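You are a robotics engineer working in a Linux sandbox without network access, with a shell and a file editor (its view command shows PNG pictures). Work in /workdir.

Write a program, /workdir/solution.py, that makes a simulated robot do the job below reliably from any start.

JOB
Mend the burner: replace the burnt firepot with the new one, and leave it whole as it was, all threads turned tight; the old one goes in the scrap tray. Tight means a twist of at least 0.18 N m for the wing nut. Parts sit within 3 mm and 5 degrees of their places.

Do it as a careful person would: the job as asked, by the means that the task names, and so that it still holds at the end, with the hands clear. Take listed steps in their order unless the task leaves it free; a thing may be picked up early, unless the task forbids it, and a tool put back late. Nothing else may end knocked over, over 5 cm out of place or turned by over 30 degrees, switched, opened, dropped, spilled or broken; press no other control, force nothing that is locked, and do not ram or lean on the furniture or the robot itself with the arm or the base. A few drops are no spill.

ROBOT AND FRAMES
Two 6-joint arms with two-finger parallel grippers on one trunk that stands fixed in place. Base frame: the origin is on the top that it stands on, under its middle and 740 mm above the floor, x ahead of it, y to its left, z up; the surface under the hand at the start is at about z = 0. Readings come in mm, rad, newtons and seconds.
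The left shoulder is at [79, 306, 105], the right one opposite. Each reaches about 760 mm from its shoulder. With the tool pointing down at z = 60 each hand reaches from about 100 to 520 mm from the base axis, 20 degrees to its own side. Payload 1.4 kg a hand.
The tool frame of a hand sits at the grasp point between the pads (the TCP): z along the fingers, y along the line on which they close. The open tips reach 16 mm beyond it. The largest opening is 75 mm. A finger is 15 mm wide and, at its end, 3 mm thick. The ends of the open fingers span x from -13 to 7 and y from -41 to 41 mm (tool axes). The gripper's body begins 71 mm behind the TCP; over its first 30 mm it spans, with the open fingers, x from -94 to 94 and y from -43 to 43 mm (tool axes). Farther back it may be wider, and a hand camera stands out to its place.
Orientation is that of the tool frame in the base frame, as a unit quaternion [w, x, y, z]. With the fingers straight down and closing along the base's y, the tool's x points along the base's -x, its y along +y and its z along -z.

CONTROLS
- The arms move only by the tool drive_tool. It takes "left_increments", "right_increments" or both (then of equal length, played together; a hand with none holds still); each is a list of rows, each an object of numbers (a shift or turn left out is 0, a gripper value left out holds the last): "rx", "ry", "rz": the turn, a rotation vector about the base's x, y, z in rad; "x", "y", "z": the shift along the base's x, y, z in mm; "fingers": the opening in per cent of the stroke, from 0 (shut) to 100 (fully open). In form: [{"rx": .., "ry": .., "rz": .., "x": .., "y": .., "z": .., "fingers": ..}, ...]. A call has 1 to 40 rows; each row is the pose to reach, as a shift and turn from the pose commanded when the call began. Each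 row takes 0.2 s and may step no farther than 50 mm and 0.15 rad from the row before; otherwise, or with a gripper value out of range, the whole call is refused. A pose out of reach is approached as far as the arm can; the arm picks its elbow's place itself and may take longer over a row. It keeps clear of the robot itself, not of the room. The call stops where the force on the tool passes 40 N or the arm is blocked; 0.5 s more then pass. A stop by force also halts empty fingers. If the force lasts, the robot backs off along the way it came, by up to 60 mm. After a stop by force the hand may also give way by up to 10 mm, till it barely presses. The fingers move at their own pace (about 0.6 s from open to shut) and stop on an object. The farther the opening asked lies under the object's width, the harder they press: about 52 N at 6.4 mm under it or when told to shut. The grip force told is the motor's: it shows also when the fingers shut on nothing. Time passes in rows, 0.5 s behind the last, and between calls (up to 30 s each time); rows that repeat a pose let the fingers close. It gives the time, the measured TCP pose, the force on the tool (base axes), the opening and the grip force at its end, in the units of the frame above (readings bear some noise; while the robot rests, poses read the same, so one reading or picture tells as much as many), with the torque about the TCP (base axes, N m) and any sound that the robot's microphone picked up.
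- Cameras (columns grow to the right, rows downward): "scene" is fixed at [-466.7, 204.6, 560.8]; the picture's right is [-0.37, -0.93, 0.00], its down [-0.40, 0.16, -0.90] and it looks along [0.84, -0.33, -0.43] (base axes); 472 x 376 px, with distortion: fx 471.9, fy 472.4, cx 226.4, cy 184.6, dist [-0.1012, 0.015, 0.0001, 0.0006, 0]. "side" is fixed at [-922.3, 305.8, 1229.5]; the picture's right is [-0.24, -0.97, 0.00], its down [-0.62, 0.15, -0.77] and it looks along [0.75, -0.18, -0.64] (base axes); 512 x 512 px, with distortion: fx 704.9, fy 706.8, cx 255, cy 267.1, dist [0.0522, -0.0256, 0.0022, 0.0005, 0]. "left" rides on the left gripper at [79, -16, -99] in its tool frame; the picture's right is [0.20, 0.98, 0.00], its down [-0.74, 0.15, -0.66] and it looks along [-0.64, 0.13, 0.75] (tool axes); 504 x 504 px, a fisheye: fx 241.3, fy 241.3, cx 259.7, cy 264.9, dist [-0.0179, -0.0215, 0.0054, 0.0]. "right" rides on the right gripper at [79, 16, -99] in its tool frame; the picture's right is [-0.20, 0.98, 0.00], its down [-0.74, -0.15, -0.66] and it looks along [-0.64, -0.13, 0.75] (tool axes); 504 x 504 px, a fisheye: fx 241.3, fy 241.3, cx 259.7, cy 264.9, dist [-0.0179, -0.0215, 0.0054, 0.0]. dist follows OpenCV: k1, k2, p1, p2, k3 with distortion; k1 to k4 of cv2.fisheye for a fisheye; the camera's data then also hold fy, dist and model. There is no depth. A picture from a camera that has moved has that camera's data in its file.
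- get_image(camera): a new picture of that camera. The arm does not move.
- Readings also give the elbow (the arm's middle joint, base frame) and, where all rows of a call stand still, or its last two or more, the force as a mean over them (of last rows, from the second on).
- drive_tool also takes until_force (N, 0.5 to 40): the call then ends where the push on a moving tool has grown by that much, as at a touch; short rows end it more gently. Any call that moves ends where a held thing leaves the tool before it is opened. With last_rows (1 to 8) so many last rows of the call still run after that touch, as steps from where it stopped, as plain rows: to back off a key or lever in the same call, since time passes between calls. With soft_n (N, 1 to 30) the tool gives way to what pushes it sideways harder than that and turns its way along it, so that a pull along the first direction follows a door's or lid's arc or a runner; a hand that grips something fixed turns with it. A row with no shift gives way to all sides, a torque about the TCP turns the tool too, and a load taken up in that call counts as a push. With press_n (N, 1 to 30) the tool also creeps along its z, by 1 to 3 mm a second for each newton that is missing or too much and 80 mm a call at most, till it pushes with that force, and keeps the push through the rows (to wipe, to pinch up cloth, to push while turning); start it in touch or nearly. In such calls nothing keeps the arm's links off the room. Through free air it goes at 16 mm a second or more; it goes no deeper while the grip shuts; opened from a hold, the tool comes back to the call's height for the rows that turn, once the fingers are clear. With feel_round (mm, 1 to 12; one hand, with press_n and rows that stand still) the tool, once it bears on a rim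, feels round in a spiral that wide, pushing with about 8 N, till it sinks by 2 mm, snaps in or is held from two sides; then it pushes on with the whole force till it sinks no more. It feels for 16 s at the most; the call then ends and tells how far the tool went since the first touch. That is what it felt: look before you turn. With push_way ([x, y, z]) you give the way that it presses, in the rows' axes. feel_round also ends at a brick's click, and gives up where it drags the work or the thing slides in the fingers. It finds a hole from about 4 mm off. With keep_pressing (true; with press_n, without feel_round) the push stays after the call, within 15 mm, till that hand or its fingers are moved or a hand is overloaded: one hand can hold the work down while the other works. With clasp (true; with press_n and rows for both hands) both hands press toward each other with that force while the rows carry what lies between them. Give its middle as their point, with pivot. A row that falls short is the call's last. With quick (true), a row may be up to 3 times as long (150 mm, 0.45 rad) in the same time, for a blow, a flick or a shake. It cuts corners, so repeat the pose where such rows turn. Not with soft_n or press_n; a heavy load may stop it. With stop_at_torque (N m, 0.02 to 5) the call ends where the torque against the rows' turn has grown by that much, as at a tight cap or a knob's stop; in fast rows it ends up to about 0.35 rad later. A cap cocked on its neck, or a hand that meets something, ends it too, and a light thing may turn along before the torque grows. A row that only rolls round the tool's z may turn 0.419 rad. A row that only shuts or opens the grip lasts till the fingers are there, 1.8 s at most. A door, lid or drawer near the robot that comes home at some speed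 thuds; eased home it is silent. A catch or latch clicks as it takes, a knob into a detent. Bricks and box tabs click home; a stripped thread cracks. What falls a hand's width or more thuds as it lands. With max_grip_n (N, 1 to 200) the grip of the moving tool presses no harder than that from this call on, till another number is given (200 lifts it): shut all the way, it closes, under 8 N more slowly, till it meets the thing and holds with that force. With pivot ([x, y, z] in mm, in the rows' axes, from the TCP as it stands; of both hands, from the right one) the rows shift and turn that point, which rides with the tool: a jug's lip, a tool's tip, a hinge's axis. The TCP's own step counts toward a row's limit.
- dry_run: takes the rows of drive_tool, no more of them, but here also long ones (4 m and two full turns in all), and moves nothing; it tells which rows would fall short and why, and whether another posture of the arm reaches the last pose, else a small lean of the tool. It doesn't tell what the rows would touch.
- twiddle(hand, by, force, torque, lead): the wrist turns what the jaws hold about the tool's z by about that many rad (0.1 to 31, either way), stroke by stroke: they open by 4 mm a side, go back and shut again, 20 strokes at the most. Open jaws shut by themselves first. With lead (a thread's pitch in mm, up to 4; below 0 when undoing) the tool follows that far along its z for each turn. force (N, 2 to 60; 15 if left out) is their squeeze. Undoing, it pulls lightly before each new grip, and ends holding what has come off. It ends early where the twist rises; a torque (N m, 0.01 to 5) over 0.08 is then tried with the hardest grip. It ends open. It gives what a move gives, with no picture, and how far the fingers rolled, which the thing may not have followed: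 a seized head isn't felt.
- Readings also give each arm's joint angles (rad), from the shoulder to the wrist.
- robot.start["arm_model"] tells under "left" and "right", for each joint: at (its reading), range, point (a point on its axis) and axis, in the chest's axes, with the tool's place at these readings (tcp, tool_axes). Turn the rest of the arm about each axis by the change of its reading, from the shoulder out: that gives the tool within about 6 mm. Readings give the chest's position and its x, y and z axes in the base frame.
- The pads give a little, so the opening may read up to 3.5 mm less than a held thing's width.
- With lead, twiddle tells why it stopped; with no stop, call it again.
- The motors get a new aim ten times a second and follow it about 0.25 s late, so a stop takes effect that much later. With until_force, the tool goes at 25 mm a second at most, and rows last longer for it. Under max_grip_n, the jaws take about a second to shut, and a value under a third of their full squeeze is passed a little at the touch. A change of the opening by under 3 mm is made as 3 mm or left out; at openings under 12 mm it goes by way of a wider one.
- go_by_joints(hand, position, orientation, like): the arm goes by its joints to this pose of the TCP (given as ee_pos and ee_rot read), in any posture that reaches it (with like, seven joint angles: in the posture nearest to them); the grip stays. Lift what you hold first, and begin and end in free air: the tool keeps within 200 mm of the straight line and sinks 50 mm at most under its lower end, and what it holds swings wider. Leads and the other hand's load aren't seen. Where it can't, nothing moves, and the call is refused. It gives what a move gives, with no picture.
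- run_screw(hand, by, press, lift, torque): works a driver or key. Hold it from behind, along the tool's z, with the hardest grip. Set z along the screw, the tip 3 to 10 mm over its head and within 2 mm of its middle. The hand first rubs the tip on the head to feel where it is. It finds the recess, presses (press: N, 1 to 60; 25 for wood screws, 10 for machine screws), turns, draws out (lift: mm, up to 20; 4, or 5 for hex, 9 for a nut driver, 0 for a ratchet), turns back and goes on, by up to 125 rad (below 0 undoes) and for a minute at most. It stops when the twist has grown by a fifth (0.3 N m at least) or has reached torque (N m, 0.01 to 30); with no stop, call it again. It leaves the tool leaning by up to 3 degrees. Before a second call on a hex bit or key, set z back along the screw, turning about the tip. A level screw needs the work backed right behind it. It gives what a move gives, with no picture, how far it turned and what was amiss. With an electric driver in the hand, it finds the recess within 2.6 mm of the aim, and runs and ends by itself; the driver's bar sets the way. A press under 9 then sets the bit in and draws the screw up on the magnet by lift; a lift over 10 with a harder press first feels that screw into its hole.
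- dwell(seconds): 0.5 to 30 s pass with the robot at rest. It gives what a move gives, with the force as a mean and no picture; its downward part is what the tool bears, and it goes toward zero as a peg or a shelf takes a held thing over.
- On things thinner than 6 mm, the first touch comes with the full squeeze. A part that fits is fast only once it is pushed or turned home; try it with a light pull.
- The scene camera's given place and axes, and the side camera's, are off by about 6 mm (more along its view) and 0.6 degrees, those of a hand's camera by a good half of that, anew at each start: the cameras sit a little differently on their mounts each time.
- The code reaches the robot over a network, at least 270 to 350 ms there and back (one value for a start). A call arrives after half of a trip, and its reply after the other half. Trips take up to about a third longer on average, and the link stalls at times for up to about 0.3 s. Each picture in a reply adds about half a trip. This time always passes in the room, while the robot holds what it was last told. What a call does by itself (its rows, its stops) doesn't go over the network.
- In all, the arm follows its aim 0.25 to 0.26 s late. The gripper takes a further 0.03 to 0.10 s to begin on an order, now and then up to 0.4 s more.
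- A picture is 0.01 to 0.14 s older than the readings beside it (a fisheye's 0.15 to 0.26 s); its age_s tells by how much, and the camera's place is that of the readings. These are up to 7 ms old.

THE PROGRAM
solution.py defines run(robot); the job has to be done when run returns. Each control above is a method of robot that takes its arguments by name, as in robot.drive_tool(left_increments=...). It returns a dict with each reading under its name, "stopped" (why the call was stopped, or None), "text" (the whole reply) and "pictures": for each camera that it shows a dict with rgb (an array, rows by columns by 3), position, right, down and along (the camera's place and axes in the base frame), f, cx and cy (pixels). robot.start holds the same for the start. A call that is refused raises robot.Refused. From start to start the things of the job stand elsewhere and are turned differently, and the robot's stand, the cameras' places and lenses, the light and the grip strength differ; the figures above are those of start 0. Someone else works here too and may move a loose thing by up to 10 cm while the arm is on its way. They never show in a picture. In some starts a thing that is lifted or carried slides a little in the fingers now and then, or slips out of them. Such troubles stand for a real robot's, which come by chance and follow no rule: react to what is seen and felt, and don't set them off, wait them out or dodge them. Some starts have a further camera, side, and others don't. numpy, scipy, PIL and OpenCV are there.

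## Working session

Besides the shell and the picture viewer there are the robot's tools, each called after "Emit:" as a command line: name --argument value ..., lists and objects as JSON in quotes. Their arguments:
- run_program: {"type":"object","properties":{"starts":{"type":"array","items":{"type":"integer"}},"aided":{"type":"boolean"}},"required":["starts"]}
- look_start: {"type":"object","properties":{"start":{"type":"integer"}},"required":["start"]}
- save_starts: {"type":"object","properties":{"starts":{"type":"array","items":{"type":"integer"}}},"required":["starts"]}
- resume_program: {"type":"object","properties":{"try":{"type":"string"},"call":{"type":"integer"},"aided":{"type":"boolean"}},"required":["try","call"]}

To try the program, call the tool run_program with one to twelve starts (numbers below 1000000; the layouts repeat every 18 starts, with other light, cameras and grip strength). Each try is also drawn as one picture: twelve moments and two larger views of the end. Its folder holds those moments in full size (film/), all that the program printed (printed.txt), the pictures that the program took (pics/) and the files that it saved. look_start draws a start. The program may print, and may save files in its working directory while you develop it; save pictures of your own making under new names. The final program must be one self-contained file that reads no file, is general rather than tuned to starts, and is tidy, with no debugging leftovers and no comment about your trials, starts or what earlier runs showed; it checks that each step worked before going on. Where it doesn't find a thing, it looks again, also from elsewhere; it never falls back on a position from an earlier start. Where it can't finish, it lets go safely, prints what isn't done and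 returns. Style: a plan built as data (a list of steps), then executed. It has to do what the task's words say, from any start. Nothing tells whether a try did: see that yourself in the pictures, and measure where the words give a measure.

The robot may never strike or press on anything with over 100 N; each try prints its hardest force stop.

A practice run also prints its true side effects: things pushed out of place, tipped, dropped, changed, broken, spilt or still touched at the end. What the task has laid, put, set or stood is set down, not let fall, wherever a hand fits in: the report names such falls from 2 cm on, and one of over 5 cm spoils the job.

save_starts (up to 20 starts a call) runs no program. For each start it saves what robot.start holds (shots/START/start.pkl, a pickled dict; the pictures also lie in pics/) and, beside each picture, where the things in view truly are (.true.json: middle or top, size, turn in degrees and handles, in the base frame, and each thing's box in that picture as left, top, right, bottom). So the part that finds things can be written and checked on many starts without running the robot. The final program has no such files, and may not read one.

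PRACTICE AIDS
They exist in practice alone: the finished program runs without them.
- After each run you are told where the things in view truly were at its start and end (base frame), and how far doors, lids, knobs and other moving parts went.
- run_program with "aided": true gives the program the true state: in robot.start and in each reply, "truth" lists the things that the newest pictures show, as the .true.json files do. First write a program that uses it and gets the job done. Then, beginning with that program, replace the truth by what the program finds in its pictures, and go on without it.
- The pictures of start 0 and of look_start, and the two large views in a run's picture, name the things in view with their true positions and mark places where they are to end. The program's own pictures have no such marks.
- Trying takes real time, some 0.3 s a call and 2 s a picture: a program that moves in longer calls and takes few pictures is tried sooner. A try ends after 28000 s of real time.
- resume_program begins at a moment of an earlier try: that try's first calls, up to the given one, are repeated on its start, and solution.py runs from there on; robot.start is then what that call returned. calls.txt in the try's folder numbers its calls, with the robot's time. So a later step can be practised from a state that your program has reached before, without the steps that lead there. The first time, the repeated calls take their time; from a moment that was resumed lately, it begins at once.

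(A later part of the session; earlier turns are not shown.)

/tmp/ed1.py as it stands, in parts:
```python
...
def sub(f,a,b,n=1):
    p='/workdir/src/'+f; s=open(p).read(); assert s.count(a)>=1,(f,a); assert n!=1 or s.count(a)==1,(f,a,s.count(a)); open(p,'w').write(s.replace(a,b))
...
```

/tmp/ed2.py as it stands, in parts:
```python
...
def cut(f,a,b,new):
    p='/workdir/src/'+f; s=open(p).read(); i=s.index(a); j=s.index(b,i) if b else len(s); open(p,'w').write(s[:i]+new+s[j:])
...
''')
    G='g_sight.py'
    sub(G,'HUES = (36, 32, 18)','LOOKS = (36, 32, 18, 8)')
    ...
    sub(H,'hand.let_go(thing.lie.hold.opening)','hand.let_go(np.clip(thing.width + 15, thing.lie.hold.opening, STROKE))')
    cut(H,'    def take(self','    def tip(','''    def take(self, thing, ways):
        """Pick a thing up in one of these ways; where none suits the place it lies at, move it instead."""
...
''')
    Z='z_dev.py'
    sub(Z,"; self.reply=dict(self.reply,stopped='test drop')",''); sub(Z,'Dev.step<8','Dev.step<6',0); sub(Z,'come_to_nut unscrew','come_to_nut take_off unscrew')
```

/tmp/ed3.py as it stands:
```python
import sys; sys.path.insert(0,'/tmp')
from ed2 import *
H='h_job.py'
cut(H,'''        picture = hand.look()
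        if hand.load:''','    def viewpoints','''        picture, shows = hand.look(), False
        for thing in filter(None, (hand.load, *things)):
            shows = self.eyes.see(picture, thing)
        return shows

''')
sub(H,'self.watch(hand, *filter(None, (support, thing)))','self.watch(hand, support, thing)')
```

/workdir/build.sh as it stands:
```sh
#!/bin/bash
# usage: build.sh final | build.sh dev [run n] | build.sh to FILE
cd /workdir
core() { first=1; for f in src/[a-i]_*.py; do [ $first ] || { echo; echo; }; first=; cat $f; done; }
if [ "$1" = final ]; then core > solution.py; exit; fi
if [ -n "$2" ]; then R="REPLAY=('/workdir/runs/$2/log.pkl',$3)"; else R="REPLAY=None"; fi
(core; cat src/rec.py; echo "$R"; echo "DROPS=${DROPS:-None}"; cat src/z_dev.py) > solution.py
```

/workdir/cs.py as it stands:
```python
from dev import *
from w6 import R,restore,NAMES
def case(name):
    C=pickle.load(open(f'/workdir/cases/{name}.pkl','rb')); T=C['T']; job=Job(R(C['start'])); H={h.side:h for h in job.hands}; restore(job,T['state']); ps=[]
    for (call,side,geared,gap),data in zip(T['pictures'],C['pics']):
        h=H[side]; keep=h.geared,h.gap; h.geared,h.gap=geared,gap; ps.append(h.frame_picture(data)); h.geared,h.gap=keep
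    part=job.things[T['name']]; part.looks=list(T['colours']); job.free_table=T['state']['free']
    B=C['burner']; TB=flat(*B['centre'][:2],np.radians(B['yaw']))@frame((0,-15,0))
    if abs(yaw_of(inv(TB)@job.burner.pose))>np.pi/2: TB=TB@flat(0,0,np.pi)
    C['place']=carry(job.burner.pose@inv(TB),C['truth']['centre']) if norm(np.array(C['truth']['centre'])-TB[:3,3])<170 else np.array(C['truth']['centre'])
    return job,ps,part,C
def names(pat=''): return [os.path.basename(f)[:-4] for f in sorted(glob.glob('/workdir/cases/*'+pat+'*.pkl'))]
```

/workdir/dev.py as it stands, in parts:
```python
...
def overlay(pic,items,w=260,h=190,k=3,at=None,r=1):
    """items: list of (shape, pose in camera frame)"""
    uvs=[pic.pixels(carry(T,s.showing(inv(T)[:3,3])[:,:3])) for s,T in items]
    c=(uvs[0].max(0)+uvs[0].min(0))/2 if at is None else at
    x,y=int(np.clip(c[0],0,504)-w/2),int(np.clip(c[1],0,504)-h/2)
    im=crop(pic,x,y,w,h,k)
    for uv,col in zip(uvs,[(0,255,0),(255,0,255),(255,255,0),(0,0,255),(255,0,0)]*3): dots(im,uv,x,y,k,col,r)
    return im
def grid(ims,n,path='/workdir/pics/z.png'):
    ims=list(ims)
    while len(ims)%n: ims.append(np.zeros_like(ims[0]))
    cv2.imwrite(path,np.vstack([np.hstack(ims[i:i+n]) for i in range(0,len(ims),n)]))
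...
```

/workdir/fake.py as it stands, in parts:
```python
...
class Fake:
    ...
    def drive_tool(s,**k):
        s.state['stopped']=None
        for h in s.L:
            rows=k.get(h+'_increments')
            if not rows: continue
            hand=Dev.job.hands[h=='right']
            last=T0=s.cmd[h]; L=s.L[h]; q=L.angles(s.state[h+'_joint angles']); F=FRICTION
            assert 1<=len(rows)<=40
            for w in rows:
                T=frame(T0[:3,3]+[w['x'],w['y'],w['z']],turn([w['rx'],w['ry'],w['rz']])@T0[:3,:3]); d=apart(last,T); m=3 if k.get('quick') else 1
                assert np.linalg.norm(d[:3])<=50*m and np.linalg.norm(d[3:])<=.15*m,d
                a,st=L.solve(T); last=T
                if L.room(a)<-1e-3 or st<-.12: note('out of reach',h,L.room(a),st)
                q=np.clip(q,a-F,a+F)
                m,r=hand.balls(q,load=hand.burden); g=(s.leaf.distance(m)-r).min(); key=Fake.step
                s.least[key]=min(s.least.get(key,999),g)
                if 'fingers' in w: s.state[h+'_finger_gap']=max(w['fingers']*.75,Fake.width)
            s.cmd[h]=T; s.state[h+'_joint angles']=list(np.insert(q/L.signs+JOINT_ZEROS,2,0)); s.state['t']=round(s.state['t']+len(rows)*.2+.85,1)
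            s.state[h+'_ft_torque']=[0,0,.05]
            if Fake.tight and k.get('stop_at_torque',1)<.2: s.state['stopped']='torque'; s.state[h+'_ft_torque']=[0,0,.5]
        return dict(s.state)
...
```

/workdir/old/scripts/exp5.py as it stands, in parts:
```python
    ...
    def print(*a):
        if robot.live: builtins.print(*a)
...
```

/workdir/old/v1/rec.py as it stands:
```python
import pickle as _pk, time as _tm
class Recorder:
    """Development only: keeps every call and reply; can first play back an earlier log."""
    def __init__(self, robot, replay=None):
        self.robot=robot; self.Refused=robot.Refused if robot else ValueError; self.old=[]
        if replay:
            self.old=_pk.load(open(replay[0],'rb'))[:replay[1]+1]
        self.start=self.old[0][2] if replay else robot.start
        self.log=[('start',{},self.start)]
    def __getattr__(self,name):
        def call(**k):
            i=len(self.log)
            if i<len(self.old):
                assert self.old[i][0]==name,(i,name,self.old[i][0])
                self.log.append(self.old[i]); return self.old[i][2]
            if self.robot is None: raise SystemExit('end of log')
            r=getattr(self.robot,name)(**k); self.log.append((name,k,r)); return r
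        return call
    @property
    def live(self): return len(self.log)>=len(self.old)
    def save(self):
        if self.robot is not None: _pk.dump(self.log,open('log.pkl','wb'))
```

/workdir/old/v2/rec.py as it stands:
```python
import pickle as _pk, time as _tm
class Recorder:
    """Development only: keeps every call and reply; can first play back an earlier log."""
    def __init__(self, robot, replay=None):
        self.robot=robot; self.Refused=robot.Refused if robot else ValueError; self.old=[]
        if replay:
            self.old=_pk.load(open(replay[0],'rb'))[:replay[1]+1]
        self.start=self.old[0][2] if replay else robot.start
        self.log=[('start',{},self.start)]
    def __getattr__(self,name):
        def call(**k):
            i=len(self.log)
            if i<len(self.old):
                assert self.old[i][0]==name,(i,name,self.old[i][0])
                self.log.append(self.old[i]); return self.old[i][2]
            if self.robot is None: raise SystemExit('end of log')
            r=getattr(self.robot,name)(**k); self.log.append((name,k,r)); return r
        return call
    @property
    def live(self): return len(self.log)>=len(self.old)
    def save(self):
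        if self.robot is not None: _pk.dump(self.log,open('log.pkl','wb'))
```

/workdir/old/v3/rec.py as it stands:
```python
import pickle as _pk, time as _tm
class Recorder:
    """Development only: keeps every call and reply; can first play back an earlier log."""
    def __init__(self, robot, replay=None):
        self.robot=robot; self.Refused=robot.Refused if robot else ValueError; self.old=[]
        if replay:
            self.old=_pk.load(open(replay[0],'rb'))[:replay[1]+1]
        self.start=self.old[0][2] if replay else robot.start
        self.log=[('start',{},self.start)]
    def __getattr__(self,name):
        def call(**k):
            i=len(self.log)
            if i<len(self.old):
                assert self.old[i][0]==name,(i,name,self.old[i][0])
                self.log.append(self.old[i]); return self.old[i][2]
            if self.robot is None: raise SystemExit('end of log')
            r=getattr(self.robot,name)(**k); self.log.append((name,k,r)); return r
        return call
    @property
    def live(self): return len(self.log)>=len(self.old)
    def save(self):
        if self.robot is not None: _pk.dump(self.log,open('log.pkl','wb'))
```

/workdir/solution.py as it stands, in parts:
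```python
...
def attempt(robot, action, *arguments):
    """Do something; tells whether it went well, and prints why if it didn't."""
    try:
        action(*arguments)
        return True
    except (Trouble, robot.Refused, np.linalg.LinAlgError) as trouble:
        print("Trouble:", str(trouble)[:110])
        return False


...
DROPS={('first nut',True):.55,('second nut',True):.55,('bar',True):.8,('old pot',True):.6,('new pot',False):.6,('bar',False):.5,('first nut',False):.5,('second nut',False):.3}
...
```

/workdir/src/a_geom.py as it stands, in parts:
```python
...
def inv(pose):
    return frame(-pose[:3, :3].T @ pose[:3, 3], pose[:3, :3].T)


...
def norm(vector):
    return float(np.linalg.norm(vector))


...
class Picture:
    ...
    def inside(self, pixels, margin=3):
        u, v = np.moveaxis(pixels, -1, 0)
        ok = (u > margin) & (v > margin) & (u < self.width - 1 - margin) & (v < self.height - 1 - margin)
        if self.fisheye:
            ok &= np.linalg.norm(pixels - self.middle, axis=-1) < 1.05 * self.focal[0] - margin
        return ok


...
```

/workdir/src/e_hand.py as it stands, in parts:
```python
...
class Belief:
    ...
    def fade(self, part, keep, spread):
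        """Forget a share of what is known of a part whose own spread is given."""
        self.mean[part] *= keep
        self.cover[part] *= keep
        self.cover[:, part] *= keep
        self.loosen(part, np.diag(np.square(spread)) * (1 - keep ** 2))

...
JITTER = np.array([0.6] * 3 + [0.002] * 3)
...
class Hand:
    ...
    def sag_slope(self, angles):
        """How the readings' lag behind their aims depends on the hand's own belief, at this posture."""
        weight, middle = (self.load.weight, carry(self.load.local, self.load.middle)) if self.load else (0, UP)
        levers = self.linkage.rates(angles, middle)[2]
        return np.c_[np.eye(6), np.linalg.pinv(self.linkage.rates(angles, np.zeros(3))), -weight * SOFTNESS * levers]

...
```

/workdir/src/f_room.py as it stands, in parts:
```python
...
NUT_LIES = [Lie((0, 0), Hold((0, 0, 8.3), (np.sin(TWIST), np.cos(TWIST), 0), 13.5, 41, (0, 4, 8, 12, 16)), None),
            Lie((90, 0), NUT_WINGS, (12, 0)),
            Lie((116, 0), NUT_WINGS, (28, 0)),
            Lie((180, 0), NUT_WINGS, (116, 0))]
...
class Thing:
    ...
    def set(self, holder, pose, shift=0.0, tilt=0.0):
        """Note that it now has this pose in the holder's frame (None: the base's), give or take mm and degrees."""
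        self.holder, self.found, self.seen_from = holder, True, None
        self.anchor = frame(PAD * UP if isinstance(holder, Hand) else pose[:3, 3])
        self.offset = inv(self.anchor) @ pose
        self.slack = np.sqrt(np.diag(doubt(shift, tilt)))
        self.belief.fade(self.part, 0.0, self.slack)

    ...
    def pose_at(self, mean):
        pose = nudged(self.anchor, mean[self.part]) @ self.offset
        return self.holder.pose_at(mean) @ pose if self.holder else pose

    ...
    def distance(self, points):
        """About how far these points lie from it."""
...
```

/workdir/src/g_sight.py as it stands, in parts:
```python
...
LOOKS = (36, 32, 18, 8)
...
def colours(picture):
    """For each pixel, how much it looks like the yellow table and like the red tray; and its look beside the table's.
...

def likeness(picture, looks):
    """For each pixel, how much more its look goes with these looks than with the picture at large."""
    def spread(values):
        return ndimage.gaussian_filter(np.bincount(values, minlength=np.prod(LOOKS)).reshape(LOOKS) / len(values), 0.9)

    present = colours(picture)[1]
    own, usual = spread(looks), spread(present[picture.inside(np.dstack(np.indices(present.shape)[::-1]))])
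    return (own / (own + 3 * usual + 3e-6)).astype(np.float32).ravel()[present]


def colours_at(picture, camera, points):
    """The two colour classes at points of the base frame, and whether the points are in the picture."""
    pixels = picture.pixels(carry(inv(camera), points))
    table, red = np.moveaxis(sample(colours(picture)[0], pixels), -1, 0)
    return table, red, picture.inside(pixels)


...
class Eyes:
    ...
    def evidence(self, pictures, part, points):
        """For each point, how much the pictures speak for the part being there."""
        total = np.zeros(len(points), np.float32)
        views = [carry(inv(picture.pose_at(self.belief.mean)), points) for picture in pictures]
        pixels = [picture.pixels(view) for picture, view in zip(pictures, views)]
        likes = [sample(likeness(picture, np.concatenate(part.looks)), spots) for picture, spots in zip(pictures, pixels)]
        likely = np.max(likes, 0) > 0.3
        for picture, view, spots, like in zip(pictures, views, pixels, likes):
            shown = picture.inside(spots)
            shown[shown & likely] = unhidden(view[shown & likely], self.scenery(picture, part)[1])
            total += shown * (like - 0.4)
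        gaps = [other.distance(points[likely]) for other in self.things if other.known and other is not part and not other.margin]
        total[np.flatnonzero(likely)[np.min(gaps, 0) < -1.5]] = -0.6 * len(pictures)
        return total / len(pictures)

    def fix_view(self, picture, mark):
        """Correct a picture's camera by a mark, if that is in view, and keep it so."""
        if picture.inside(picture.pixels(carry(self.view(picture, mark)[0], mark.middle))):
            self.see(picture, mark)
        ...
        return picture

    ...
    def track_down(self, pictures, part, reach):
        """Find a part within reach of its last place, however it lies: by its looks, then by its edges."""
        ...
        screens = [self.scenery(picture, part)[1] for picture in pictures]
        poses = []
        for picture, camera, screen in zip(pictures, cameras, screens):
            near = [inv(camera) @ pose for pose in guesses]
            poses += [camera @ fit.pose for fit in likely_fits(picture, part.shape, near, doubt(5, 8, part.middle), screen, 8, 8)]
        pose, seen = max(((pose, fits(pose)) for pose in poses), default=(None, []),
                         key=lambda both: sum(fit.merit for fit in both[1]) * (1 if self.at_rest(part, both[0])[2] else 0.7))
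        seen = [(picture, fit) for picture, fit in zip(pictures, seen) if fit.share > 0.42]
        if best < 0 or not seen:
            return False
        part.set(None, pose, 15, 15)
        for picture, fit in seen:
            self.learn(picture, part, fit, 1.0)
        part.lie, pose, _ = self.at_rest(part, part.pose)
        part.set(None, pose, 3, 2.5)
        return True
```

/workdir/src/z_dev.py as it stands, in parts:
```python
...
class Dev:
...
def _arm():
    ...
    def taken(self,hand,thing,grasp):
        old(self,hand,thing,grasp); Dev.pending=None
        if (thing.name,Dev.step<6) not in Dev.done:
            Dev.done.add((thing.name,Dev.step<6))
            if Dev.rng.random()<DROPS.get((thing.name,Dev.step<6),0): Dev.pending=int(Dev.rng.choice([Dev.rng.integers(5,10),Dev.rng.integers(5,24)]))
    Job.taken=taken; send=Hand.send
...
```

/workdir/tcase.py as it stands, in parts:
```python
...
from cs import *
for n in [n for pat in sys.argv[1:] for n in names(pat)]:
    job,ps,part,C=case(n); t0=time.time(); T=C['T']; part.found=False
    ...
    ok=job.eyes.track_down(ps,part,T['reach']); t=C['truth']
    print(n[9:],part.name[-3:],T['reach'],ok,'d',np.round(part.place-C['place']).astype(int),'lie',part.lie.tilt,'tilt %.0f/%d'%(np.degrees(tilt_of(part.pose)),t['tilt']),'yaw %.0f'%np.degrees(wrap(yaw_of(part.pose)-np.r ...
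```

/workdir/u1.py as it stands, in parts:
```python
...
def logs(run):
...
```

```bash
cd /workdir && export OMP_NUM_THREADS=1 OPENBLAS_NUM_THREADS=1; cp old/v3/* src/ && sed -i "s/cut(H,'    def take(self',/cut(H,'    def take(self, thing',/" /tmp/ed2.py && python3 /tmp/ed1.py && python3 /tmp/ed2.py && python3 /tmp/ed3.py && wc -l src/h_job.py
(python3 mkset.py 013_start{19,22,25,26,28} >/dev/null & python3 mkset.py 013_start3{0,1,2,3,4} >/dev/null; wait)
(python3 tcase.py start1 start2 > /tmp/o1 2>&1 & python3 tcase.py start3 > /tmp/o2 2>&1; wait); cat /tmp/o1 /tmp/o2
```

```text
663 src/h_job.py
19_00 nut 200 True d [-1  1  0] lie (0, 0) tilt 2/0 yaw 0 5s
19_01 nut 50 True d [-1  2  0] lie (0, 0) tilt 1/0 yaw -0 4s
22_00 nut 200 True d [180  78  89] lie (0, 0) tilt 1/116 yaw -46 5s
22_01 nut 50 True d [14 24 20] lie (90, 0) tilt 66/116 yaw 44 3s
25_00 nut 200 True d [8 1 0] lie (90, 0) tilt 90/90 yaw -3 6s
25_01 nut 50 True d [ 9 -6  0] lie (90, 0) tilt 90/90 yaw -3 5s
26_00 nut 200 True d [ 0 -1  2] lie (0, 0) tilt 2/0 yaw -2 5s
26_01 nut 50 True d [ 0 -1  0] lie (0, 0) tilt 3/0 yaw -3 4s
26_02 pot 200 True d [-206  -67    9] lie (0, 180) tilt 180/81 yaw 59 8s
26_03 pot 50 False d [ 11 -19   0] lie (81, 0) tilt 79/81 yaw -2 6s
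26_04 pot 200 True d [ -7 -33   0] lie (81, 0) tilt 81/81 yaw -3 8s
26_05 pot 50 True d [ -7 -31   0] lie (81, 0) tilt 81/81 yaw -3 7s
26_06 pot 200 True d [ -6 -31   0] lie (81, 0) tilt 81/81 yaw -3 8s
26_07 pot 50 True d [ -5 -30   0] lie (81, 0) tilt 81/81 yaw -3 7s
26_08 pot 200 True d [ -5 -36   0] lie (81, 0) tilt 81/81 yaw -5 7s
26_09 pot 50 True d [ -4 -36   0] lie (81, 0) tilt 81/81 yaw -4 10s
26_10 pot 200 True d [  0 -37   0] lie (81, 0) tilt 81/81 yaw -3 7s
26_11 pot 50 True d [  0 -36   0] lie (81, 0) tilt 81/81 yaw -3 7s
28_00 bar 200 True d [-1 -1 -1] lie (0, 0) tilt 0/0 yaw -2 7s
28_01 bar 50 True d [-1 -1  0] lie (0, 0) tilt 0/0 yaw -2 6s
28_02 pot 200 True d [ 2  0 -1] lie (0, 0) tilt 19/19 yaw -2 9s
28_03 pot 50 True d [ 2  0 -1] lie (0, 0) tilt 19/19 yaw -2 8s
28_04 pot 200 True d [  7 -20   0] lie (0, 0) tilt 0/0 yaw -2 8s
28_05 pot 50 True d [  5 -18   0] lie (0, 0) tilt 0/0 yaw -2 7s
30_00 nut 200 True d [1 0 0] lie (0, 0) tilt 1/0 yaw -1 7s
30_02 nut 420 True d [0 0 2] lie (0, 0) tilt 5/0 yaw -0 21s
31_00 nut 200 True d [ 1  0 -3] lie (0, 0) tilt 0/0 yaw -3 5s
31_01 nut 50 True d [ 2 -1 -3] lie (0, 0) tilt 0/0 yaw -3 4s
31_02 bar 200 True d [ 1  1 -2] lie (0, 0) tilt 0/0 yaw -3 6s
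31_03 bar 50 True d [ 0  2 -2] lie (0, 0) tilt 0/0 yaw -3 6s
32_00 nut 200 True d [106  75  -4] lie (90, 0) tilt 90/0 yaw 0 6s
32_01 nut 50 True d [107  73   0] lie (180, 0) tilt 180/0 yaw -8 6s
32_02 nut 200 True d [-1 -1 -4] lie (90, 0) tilt 90/90 yaw 1 6s
32_03 nut 50 True d [-1  3 -4] lie (90, 0) tilt 90/90 yaw -1 5s
33_00 nut 200 True d [1 0 0] lie (0, 0) tilt 0/0 yaw 0 7s
33_01 nut 50 True d [1 0 0] lie (0, 0) tilt 0/0 yaw -0 5s
33_02 nut 200 True d [12 -6  0] lie (0, 0) tilt 0/0 yaw -1 6s
33_03 nut 50 True d [12 -6  0] lie (0, 0) tilt 0/0 yaw -1 6s
33_04 bar 200 True d [ 0 -1  0] lie (0, 0) tilt 0/0 yaw -1 8s
33_05 bar 50 True d [0 1 0] lie (0, 0) tilt 0/0 yaw -1 8s
34_00 nut 200 True d [-1  0  0] lie (0, 0) tilt 0/0 yaw -2 6s
34_01 nut 50 True d [-1  0  0] lie (0, 0) tilt 1/0 yaw -2 4s
34_02 nut 200 True d [-1 -1 -1] lie (0, 0) tilt 0/0 yaw -3 6s
34_03 nut 50 True d [-1 -1 -1] lie (0, 0) tilt 0/0 yaw -5 5s
```

```bash
cd /workdir && export OMP_NUM_THREADS=1 OPENBLAS_NUM_THREADS=1; cat > /tmp/b1.py <<'E'
import sys; sys.path.insert(0,'/workdir')
from cs import *
ims=[]
for n in('32_00','32_01'):
    job,ps,part,C=case('013_start'+n); part.found=False
    for p in ps: job.eyes.belief.fade(p.hand.part[12:],0,JITTER); job.eyes.fix_view(p,job.burner)
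    job.eyes.track_down(ps,part,C['T']['reach'])
    for p in ps: ims.append(overlay(p,[(part.shape,inv(p.pose_at(0))@part.pose)],72,72,3,r=.6))
for n in('26_02','26_03'):
    job,ps,part,C=case('013_start'+n); part.found=False
    for p in ps:
        job.eyes.belief.fade(p.hand.part[12:],0,JITTER); job.eyes.fix_view(p,job.burner)
        ims.append(cv2.resize(p.rgb[:,:,::-1],(216,216),interpolation=cv2.INTER_AREA))
l=[]
for n in('26_02','26_03'):
    job,ps,part,C=case('013_start'+n)
    l+=[cv2.resize(np.dstack([(likeness(p,np.concatenate(part.looks))*255).astype(np.uint8)]*3),(216,216),interpolation=cv2.INTER_AREA) for p in ps]
grid(ims+l,6)
E
python3 /tmp/b1.py
```

```text
(no output)
```

View /workdir/pics/z.png

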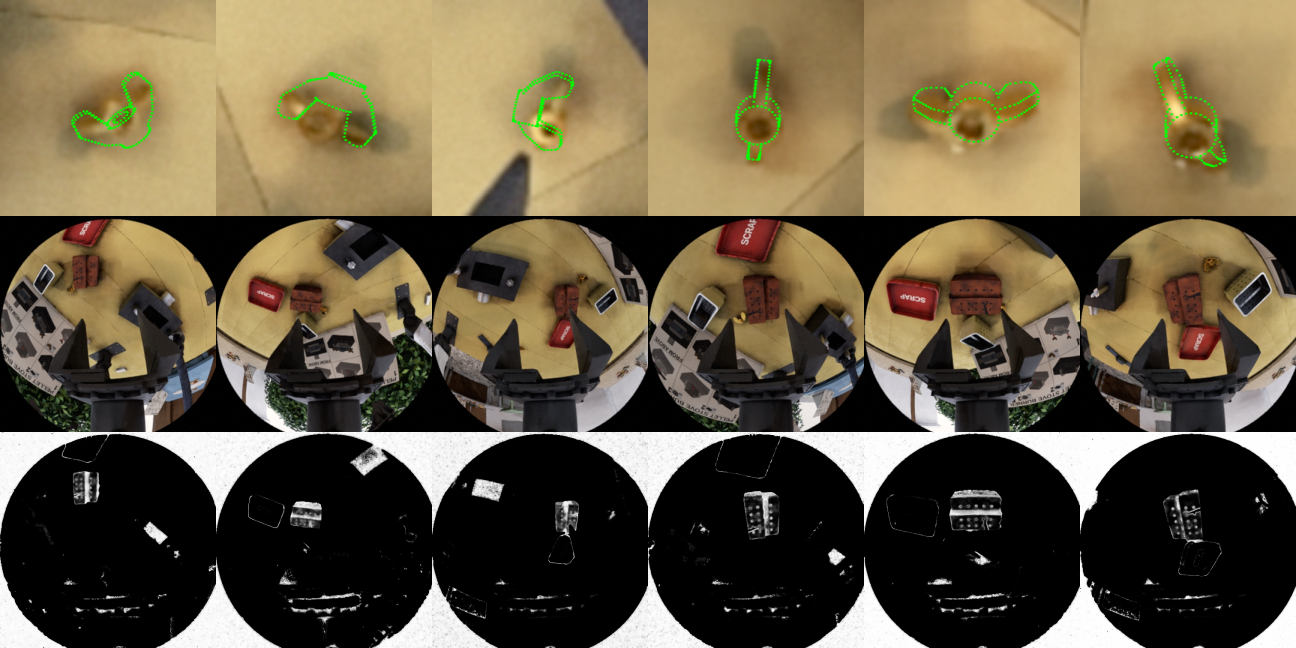

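```bash
cd /workdir && export OMP_NUM_THREADS=1 OPENBLAS_NUM_THREADS=1; grep -E "track_down|missed|TESTDROP" runs/013_start32/notes.txt | head -6 | cut -c1-170; python3 - <<'E'
from u1 import *
L=logs('013_start32')
for i in range(68,100):
    t=[(np.round(t['centre']),t['yaw'],t['tilt']) for t in L[i][2].get('truth',[]) if t['name']=='wing nut' and 'centre' in t]
    if i%4==0: print(i,t)
E
```

```text
72 197    TESTDROP first nut [176.6 29.4 130.4 -1.8 0.7] in burner [-67.7 25.1 128.2 44.1 0.7]
84 214   track_down first nut True reach 200 [106.6 70.5 22.7 -8.9 178.4] inb [-146 4 9] lie (180, 0)  cpu5.6
91 237   track_down first nut True reach 50 [107.3 74.2 32.4 172.0 179.4] inb [-148 7 19] lie (180, 0)  cpu7.0
116 277    !! Trouble('the fingers missed the first nut')
126 294   track_down first nut True reach 200 [108.4 38.5 9.8 -129.7 93.4] inb [-133 -18 5] lie (88, 0) err [7 -2 2 2] tilt90 cpu7.8
133 318   track_down first nut True reach 50 [106.7 43.4 14.3 -132.8 94.5] inb [-138 -15 9] lie (88, 0) err [6 3 6 -1] tilt90 cpu5.0
68 [(array([153.,  13., 115.]), 3.0, 0), (array([247., -83.,  98.]), -45.0, 0)]
72 [(array([170.,  32., 138.]), -2.0, 2), (array([247., -83.,  98.]), -45.0, 0)]
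76 []
80 []
84 []
88 []
92 []
96 []
```

```bash
cd /workdir && export OMP_NUM_THREADS=1 OPENBLAS_NUM_THREADS=1; cat > /tmp/ed4.py <<'E'
import sys; sys.path.insert(0,'/tmp')
from ed2 import *
G='g_sight.py'
cut(G,'def likeness(','def colours_at','''def likeness(picture, part):
    """For each pixel, how much more its look goes with the part than with the picture at large.

    Texture counts only for a small part, which has it all over."""
    def spread(looks):
        counts = np.bincount(looks, minlength=np.prod(LOOKS)).reshape(LOOKS)
        return ndimage.gaussian_filter(counts / len(looks), [0.9] * 3 + [0.9 if part.high[0] < 25 else 8])

    present = colours(picture)[1]
    own, usual = spread(np.concatenate(part.looks)), spread(present[picture.inside(np.dstack(np.indices(present.shape)[::-1]))])
    return (own / (own + 3 * usual + 2e-6)).astype(np.float32).ravel()[present]


''')
sub(G,'likeness(picture, np.concatenate(part.looks)), spots)','likeness(picture, part), spots)')
cut(G,'        gaps = [other.distance(points[likely])','        return total / len','''        gaps = [np.linalg.norm(points[likely] - other.place, axis=1) - 22 if other.lies is NUT_LIES
                else other.distance(points[likely]) + other.margin
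                for other in self.things if other.known and other is not part]
        total[np.flatnonzero(likely)[np.min(gaps, 0) < -1.5]] = -0.6 * len(pictures)
''')
E
python3 /tmp/ed4.py; sed -i "s/'%.0fs'%(time.time()-t0)/'best %.2f'%BEST[-1]/; s/^for n in \[n for/BEST=[]; import dev; _p=poses_in_cloud\ndef pic(*a):\n    r=_p(*a); BEST.append(max(k[0][0] for k in r)); return r\ndev.poses_in_cloud=pic\nfor n in [n for/" tcase.py
(python3 tcase.py start22 start25 26_0[2-5] start28 > /tmp/o1 2>&1 & python3 tcase.py start3[124] > /tmp/o2 2>&1; wait); cat /tmp/o1 /tmp/o2
```

```text
22_00 nut 200 True d [ 8 17 14] lie (90, 0) tilt 85/116 yaw 14 best 0.20
22_01 nut 50 True d [ 4 -7 -5] lie (90, 0) tilt 90/116 yaw 45 best 0.19
25_00 nut 200 True d [8 1 0] lie (90, 0) tilt 90/90 yaw -3 best 0.49
25_01 nut 50 True d [ 9 -6  0] lie (90, 0) tilt 90/90 yaw -3 best 0.37
26_02 pot 200 True d [ 11 -19   0] lie (81, 0) tilt 81/81 yaw -4 best 0.22
26_03 pot 50 True d [ 10 -18   0] lie (81, 0) tilt 81/81 yaw -3 best 0.04
26_04 pot 200 True d [ -7 -33   0] lie (81, 0) tilt 81/81 yaw -3 best 0.39
26_05 pot 50 True d [ -7 -31   0] lie (81, 0) tilt 81/81 yaw -3 best 0.30
28_00 bar 200 True d [-1 -1 -1] lie (0, 0) tilt 0/0 yaw -2 best 0.32
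28_01 bar 50 True d [-1 -1  0] lie (0, 0) tilt 0/0 yaw -2 best 0.20
28_02 pot 200 True d [ 2  0 -1] lie (0, 0) tilt 19/19 yaw -2 best 0.36
28_03 pot 50 True d [ 2  0 -1] lie (0, 0) tilt 19/19 yaw -2 best 0.34
28_04 pot 200 True d [  7 -20   0] lie (0, 0) tilt 0/0 yaw -2 best 0.28
28_05 pot 50 True d [  5 -18   0] lie (0, 0) tilt 0/0 yaw -2 best 0.20
31_00 nut 200 True d [ 1  0 -3] lie (0, 0) tilt 0/0 yaw -4 best 0.51
31_01 nut 50 True d [ 2 -1 -3] lie (0, 0) tilt 0/0 yaw -3 best 0.55
31_02 bar 200 True d [ 1  1 -2] lie (0, 0) tilt 0/0 yaw -3 best 0.44
31_03 bar 50 True d [ 0  2 -2] lie (0, 0) tilt 0/0 yaw -3 best 0.32
32_00 nut 200 True d [106  70   0] lie (180, 0) tilt 180/0 yaw -9 best 0.46
32_01 nut 50 True d [107  73   0] lie (180, 0) tilt 180/0 yaw -8 best 0.46
32_02 nut 200 True d [-1 -1 -4] lie (90, 0) tilt 90/90 yaw 1 best 0.46
32_03 nut 50 True d [-1  3 -4] lie (90, 0) tilt 90/90 yaw -1 best 0.38
34_00 nut 200 True d [-1  0  0] lie (0, 0) tilt 0/0 yaw -2 best 0.44
34_01 nut 50 True d [-1  0  0] lie (0, 0) tilt 1/0 yaw -2 best 0.45
34_02 nut 200 True d [-1 -1 -1] lie (0, 0) tilt 0/0 yaw -3 best 0.38
34_03 nut 50 True d [-1 -1 -1] lie (0, 0) tilt 0/0 yaw -5 best 0.43
```

```bash
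cd /workdir && export OMP_NUM_THREADS=1 OPENBLAS_NUM_THREADS=1; cat > /tmp/ed5.py <<'E'
import sys; sys.path.insert(0,'/tmp')
from ed2 import *
G='g_sight.py'
sub(G,'        if best < 0 or not seen:','        if not seen or best + max(fit.share for _, fit in seen) < 0.55:')
sub(G,'part.set(None, pose, 3, 2.5)','part.set(None, pose, (9, 9, 2.5), 2.5)')
Z='z_dev.py'
sub(Z,"if Dev.rng.random()<DROPS","if start>17 and Dev.rng.random()<DROPS")
sub(Z,"[Dev.rng.integers(5,10),Dev.rng.integers(5,24)]","[Dev.rng.integers(5,11),Dev.rng.integers(5,11),Dev.rng.integers(5,24)]")
E
python3 /tmp/ed5.py; sed -i "s/s.state\['stopped'\]=None/s.state['stopped']=None; s.state['text']=''/" fake.py; ./build.sh dev; sed -n 50,80p fake.py; (timeout 500 python3 fake.py 1 2 > /tmp/o1 2>&1 & timeout 500 python3 fake.py 9 14 >/tmp/o2 2>&1; wait); cut -c1-250 /tmp/o1 /tmp/o2
```

```text
        return a(job,*x)
    return f
PLAN[:]=[s._replace(action=wrapstep(s.action)) for s in PLAN]
Eyes.see=lambda *a:True
Hand.find_mount=lambda *a:1
def lower(self,pose,heights): self.go(self.line(pose,5),free=False); return 0
Hand.lower=lower
Strokes.comes_up=lambda s,y,h:Fake.step=='unscrew'
Job.tighten=lambda *a:True
Recorder.save=lambda s:None
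if __name__=='__main__':
    for n in map(int,sys.argv[1:]):
        os.makedirs(f'/tmp/fake/{n}',exist_ok=True); os.chdir(f'/tmp/fake/{n}')
        t=time.time(); r=Fake(n); print(n,end=' '); run(r)
        print('  cpu',round(time.time()-t),'t',round(r.state['t']),'calls',len(Dev.rec.log),'leaf',{k:int(v) for k,v in r.least.items() if v<30},[l.split()[3][0]+l.split()[-1] for l in open('notes.txt') if l.split()[2:3]==['taken']],flush=True)
1 Trouble: the first nut doesn't come off
Trouble: the first nut doesn't come off
Trouble: the first nut doesn't come off
Trouble: the first nut doesn't come off
Trouble: the first nut doesn't come off
Trouble: the first nut doesn't come off
Trouble: the first nut doesn't come off
Trouble: the first nut doesn't come off
Trouble: the first nut doesn't come off
Trouble: the first nut doesn't come off
Not done: unscrew the first wing nut and lay it aside; unscrew the second wing nut and lay it aside; lay the baffle bar aside; put the burnt firepot in the scrap tray; set the new firepot in the burner; put the baffle bar back; screw the first wing n
  cpu 19 t 1972 calls 682 leaf {} []
2 Trouble: the first nut doesn't come off
Trouble: the first nut doesn't come off
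Trouble: the first nut doesn't come off
Trouble: the first nut doesn't come off
Trouble: the first nut doesn't come off
Trouble: the first nut doesn't come off
Trouble: the first nut doesn't come off
Trouble: the first nut doesn't come off
Trouble: the first nut doesn't come off
Trouble: the first nut doesn't come off
Not done: unscrew the first wing nut and lay it aside; unscrew the second wing nut and lay it aside; lay the baffle bar aside; put the burnt firepot in the scrap tray; set the new firepot in the burner; put the baffle bar back; screw the first wing n
  cpu 24 t 2029 calls 681 leaf {} []
9 Trouble: the first nut doesn't come off
Trouble: the first nut doesn't come off
Trouble: the first nut doesn't come off
Trouble: the first nut doesn't come off
Trouble: the first nut doesn't come off
Trouble: the first nut doesn't come off
Trouble: the first nut doesn't come off
Trouble: the first nut doesn't come off
Trouble: the first nut doesn't come off
Trouble: the first nut doesn't come off
Not done: unscrew the first wing nut and lay it aside; unscrew the second wing nut and lay it aside; lay the baffle bar aside; put the burnt firepot in the scrap tray; set the new firepot in the burner; put the baffle bar back; screw the first wing n
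  cpu 26 t 2030 calls 681 leaf {} []
14 Trouble: the first nut doesn't come off
Trouble: the first nut doesn't come off
Trouble: the first nut doesn't come off
Trouble: the first nut doesn't come off
Trouble: the first nut doesn't come off
Trouble: the first nut doesn't come off
Trouble: the first nut doesn't come off
Trouble: the first nut doesn't come off
Trouble: the first nut doesn't come off
Trouble: the first nut doesn't come off
Not done: unscrew the first wing nut and lay it aside; unscrew the second wing nut and lay it aside; lay the baffle bar aside; put the burnt firepot in the scrap tray; set the new firepot in the burner; put the baffle bar back; screw the first wing n
  cpu 21 t 1973 calls 682 leaf {'wake': 19} []
```

```bash
cd /workdir && export OMP_NUM_THREADS=1 OPENBLAS_NUM_THREADS=1; sed -i "s/Fake.step=='unscrew'/Fake.step=='take_off'/" fake.py; python3 - <<'E'
s=open('/workdir/fake.py').read()
s=s.replace("q=np.clip(q,a-F,a+F)","a=a+hand.sag_slope(a)[:,-1]; q=np.clip(q,a-F,a+F)")
open('/workdir/fake.py','w').write(s)
E
(timeout 550 python3 fake.py 1 2 4 6 8 > /tmp/o1 2>&1 & timeout 550 python3 fake.py 9 14 7 10 13 >/tmp/o2 2>&1; wait); cat /tmp/o1 /tmp/o2 | uniq | cut -c1-200
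```

```text
1 The burner is mended.
  cpu 12 t 652 calls 307 leaf {} ['l0', 'l8', 'l0', 'l42', 'l0', 'l0', 'l0', 'l8']
2 The burner is mended.
  cpu 14 t 678 calls 323 leaf {} ['r0', 'r0', 'r0', 'r0', 'r55', 'r0', 'r0', 'r0', 'r0']
4 The burner is mended.
  cpu 19 t 684 calls 310 leaf {'wake': 15, 'lay_aside': 26, 'discard': 26, 'fit_in': 25} ['l0', 'l0', 'l0', 'l55', 'l0', 'l0', 'l0', 'l0']
6 The burner is mended.
  cpu 14 t 648 calls 306 leaf {'wake': -2} ['r0', 'r0', 'r0', 'r42', 'r16', 'r0', 'r0', 'r0']
8 The burner is mended.
  cpu 15 t 655 calls 310 leaf {'wake': 8, 'fit_in': 27} ['l0', 'r0', 'r0', 'r8', 'l8', 'r0', 'l0', 'r0']
9 The burner is mended.
  cpu 14 t 648 calls 306 leaf {} ['r0', 'r0', 'r0', 'r0', 'r8', 'r0', 'r0', 'r0']
14 The burner is mended.
  cpu 14 t 656 calls 306 leaf {'wake': 19} ['l0', 'r0', 'r0', 'r8', 'r0', 'r0', 'l0', 'r0']
7 The burner is mended.
  cpu 13 t 648 calls 301 leaf {'wake': 27} ['l0', 'l0', 'l0', 'r16', 'r8', 'l0', 'l0', 'l0']
10 The burner is mended.
  cpu 18 t 652 calls 305 leaf {} ['l0', 'l0', 'l0', 'l42', 'l0', 'l0', 'l0', 'l0']
13 The burner is mended.
  cpu 15 t 680 calls 310 leaf {} ['l0', 'l4', 'l0', 'r42', 'r0', 'l0', 'l0', 'r0']
```

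```bash
cd /workdir && DROPS="{('first nut',True):.3,('second nut',True):.35,('bar',True):.6,('old pot',True):.4,('new pot',False):.35,('bar',False):.4,('first nut',False):.35,('second nut',False):.3}" ./build.sh dev && sed -i 's/print("Trouble:", str(trouble)\[:110\])/print("Trouble:", str(trouble)[:50])/' solution.py && python3 -c "import ast;ast.parse(open('solution.py').read())"
```

```text
(no output)
```

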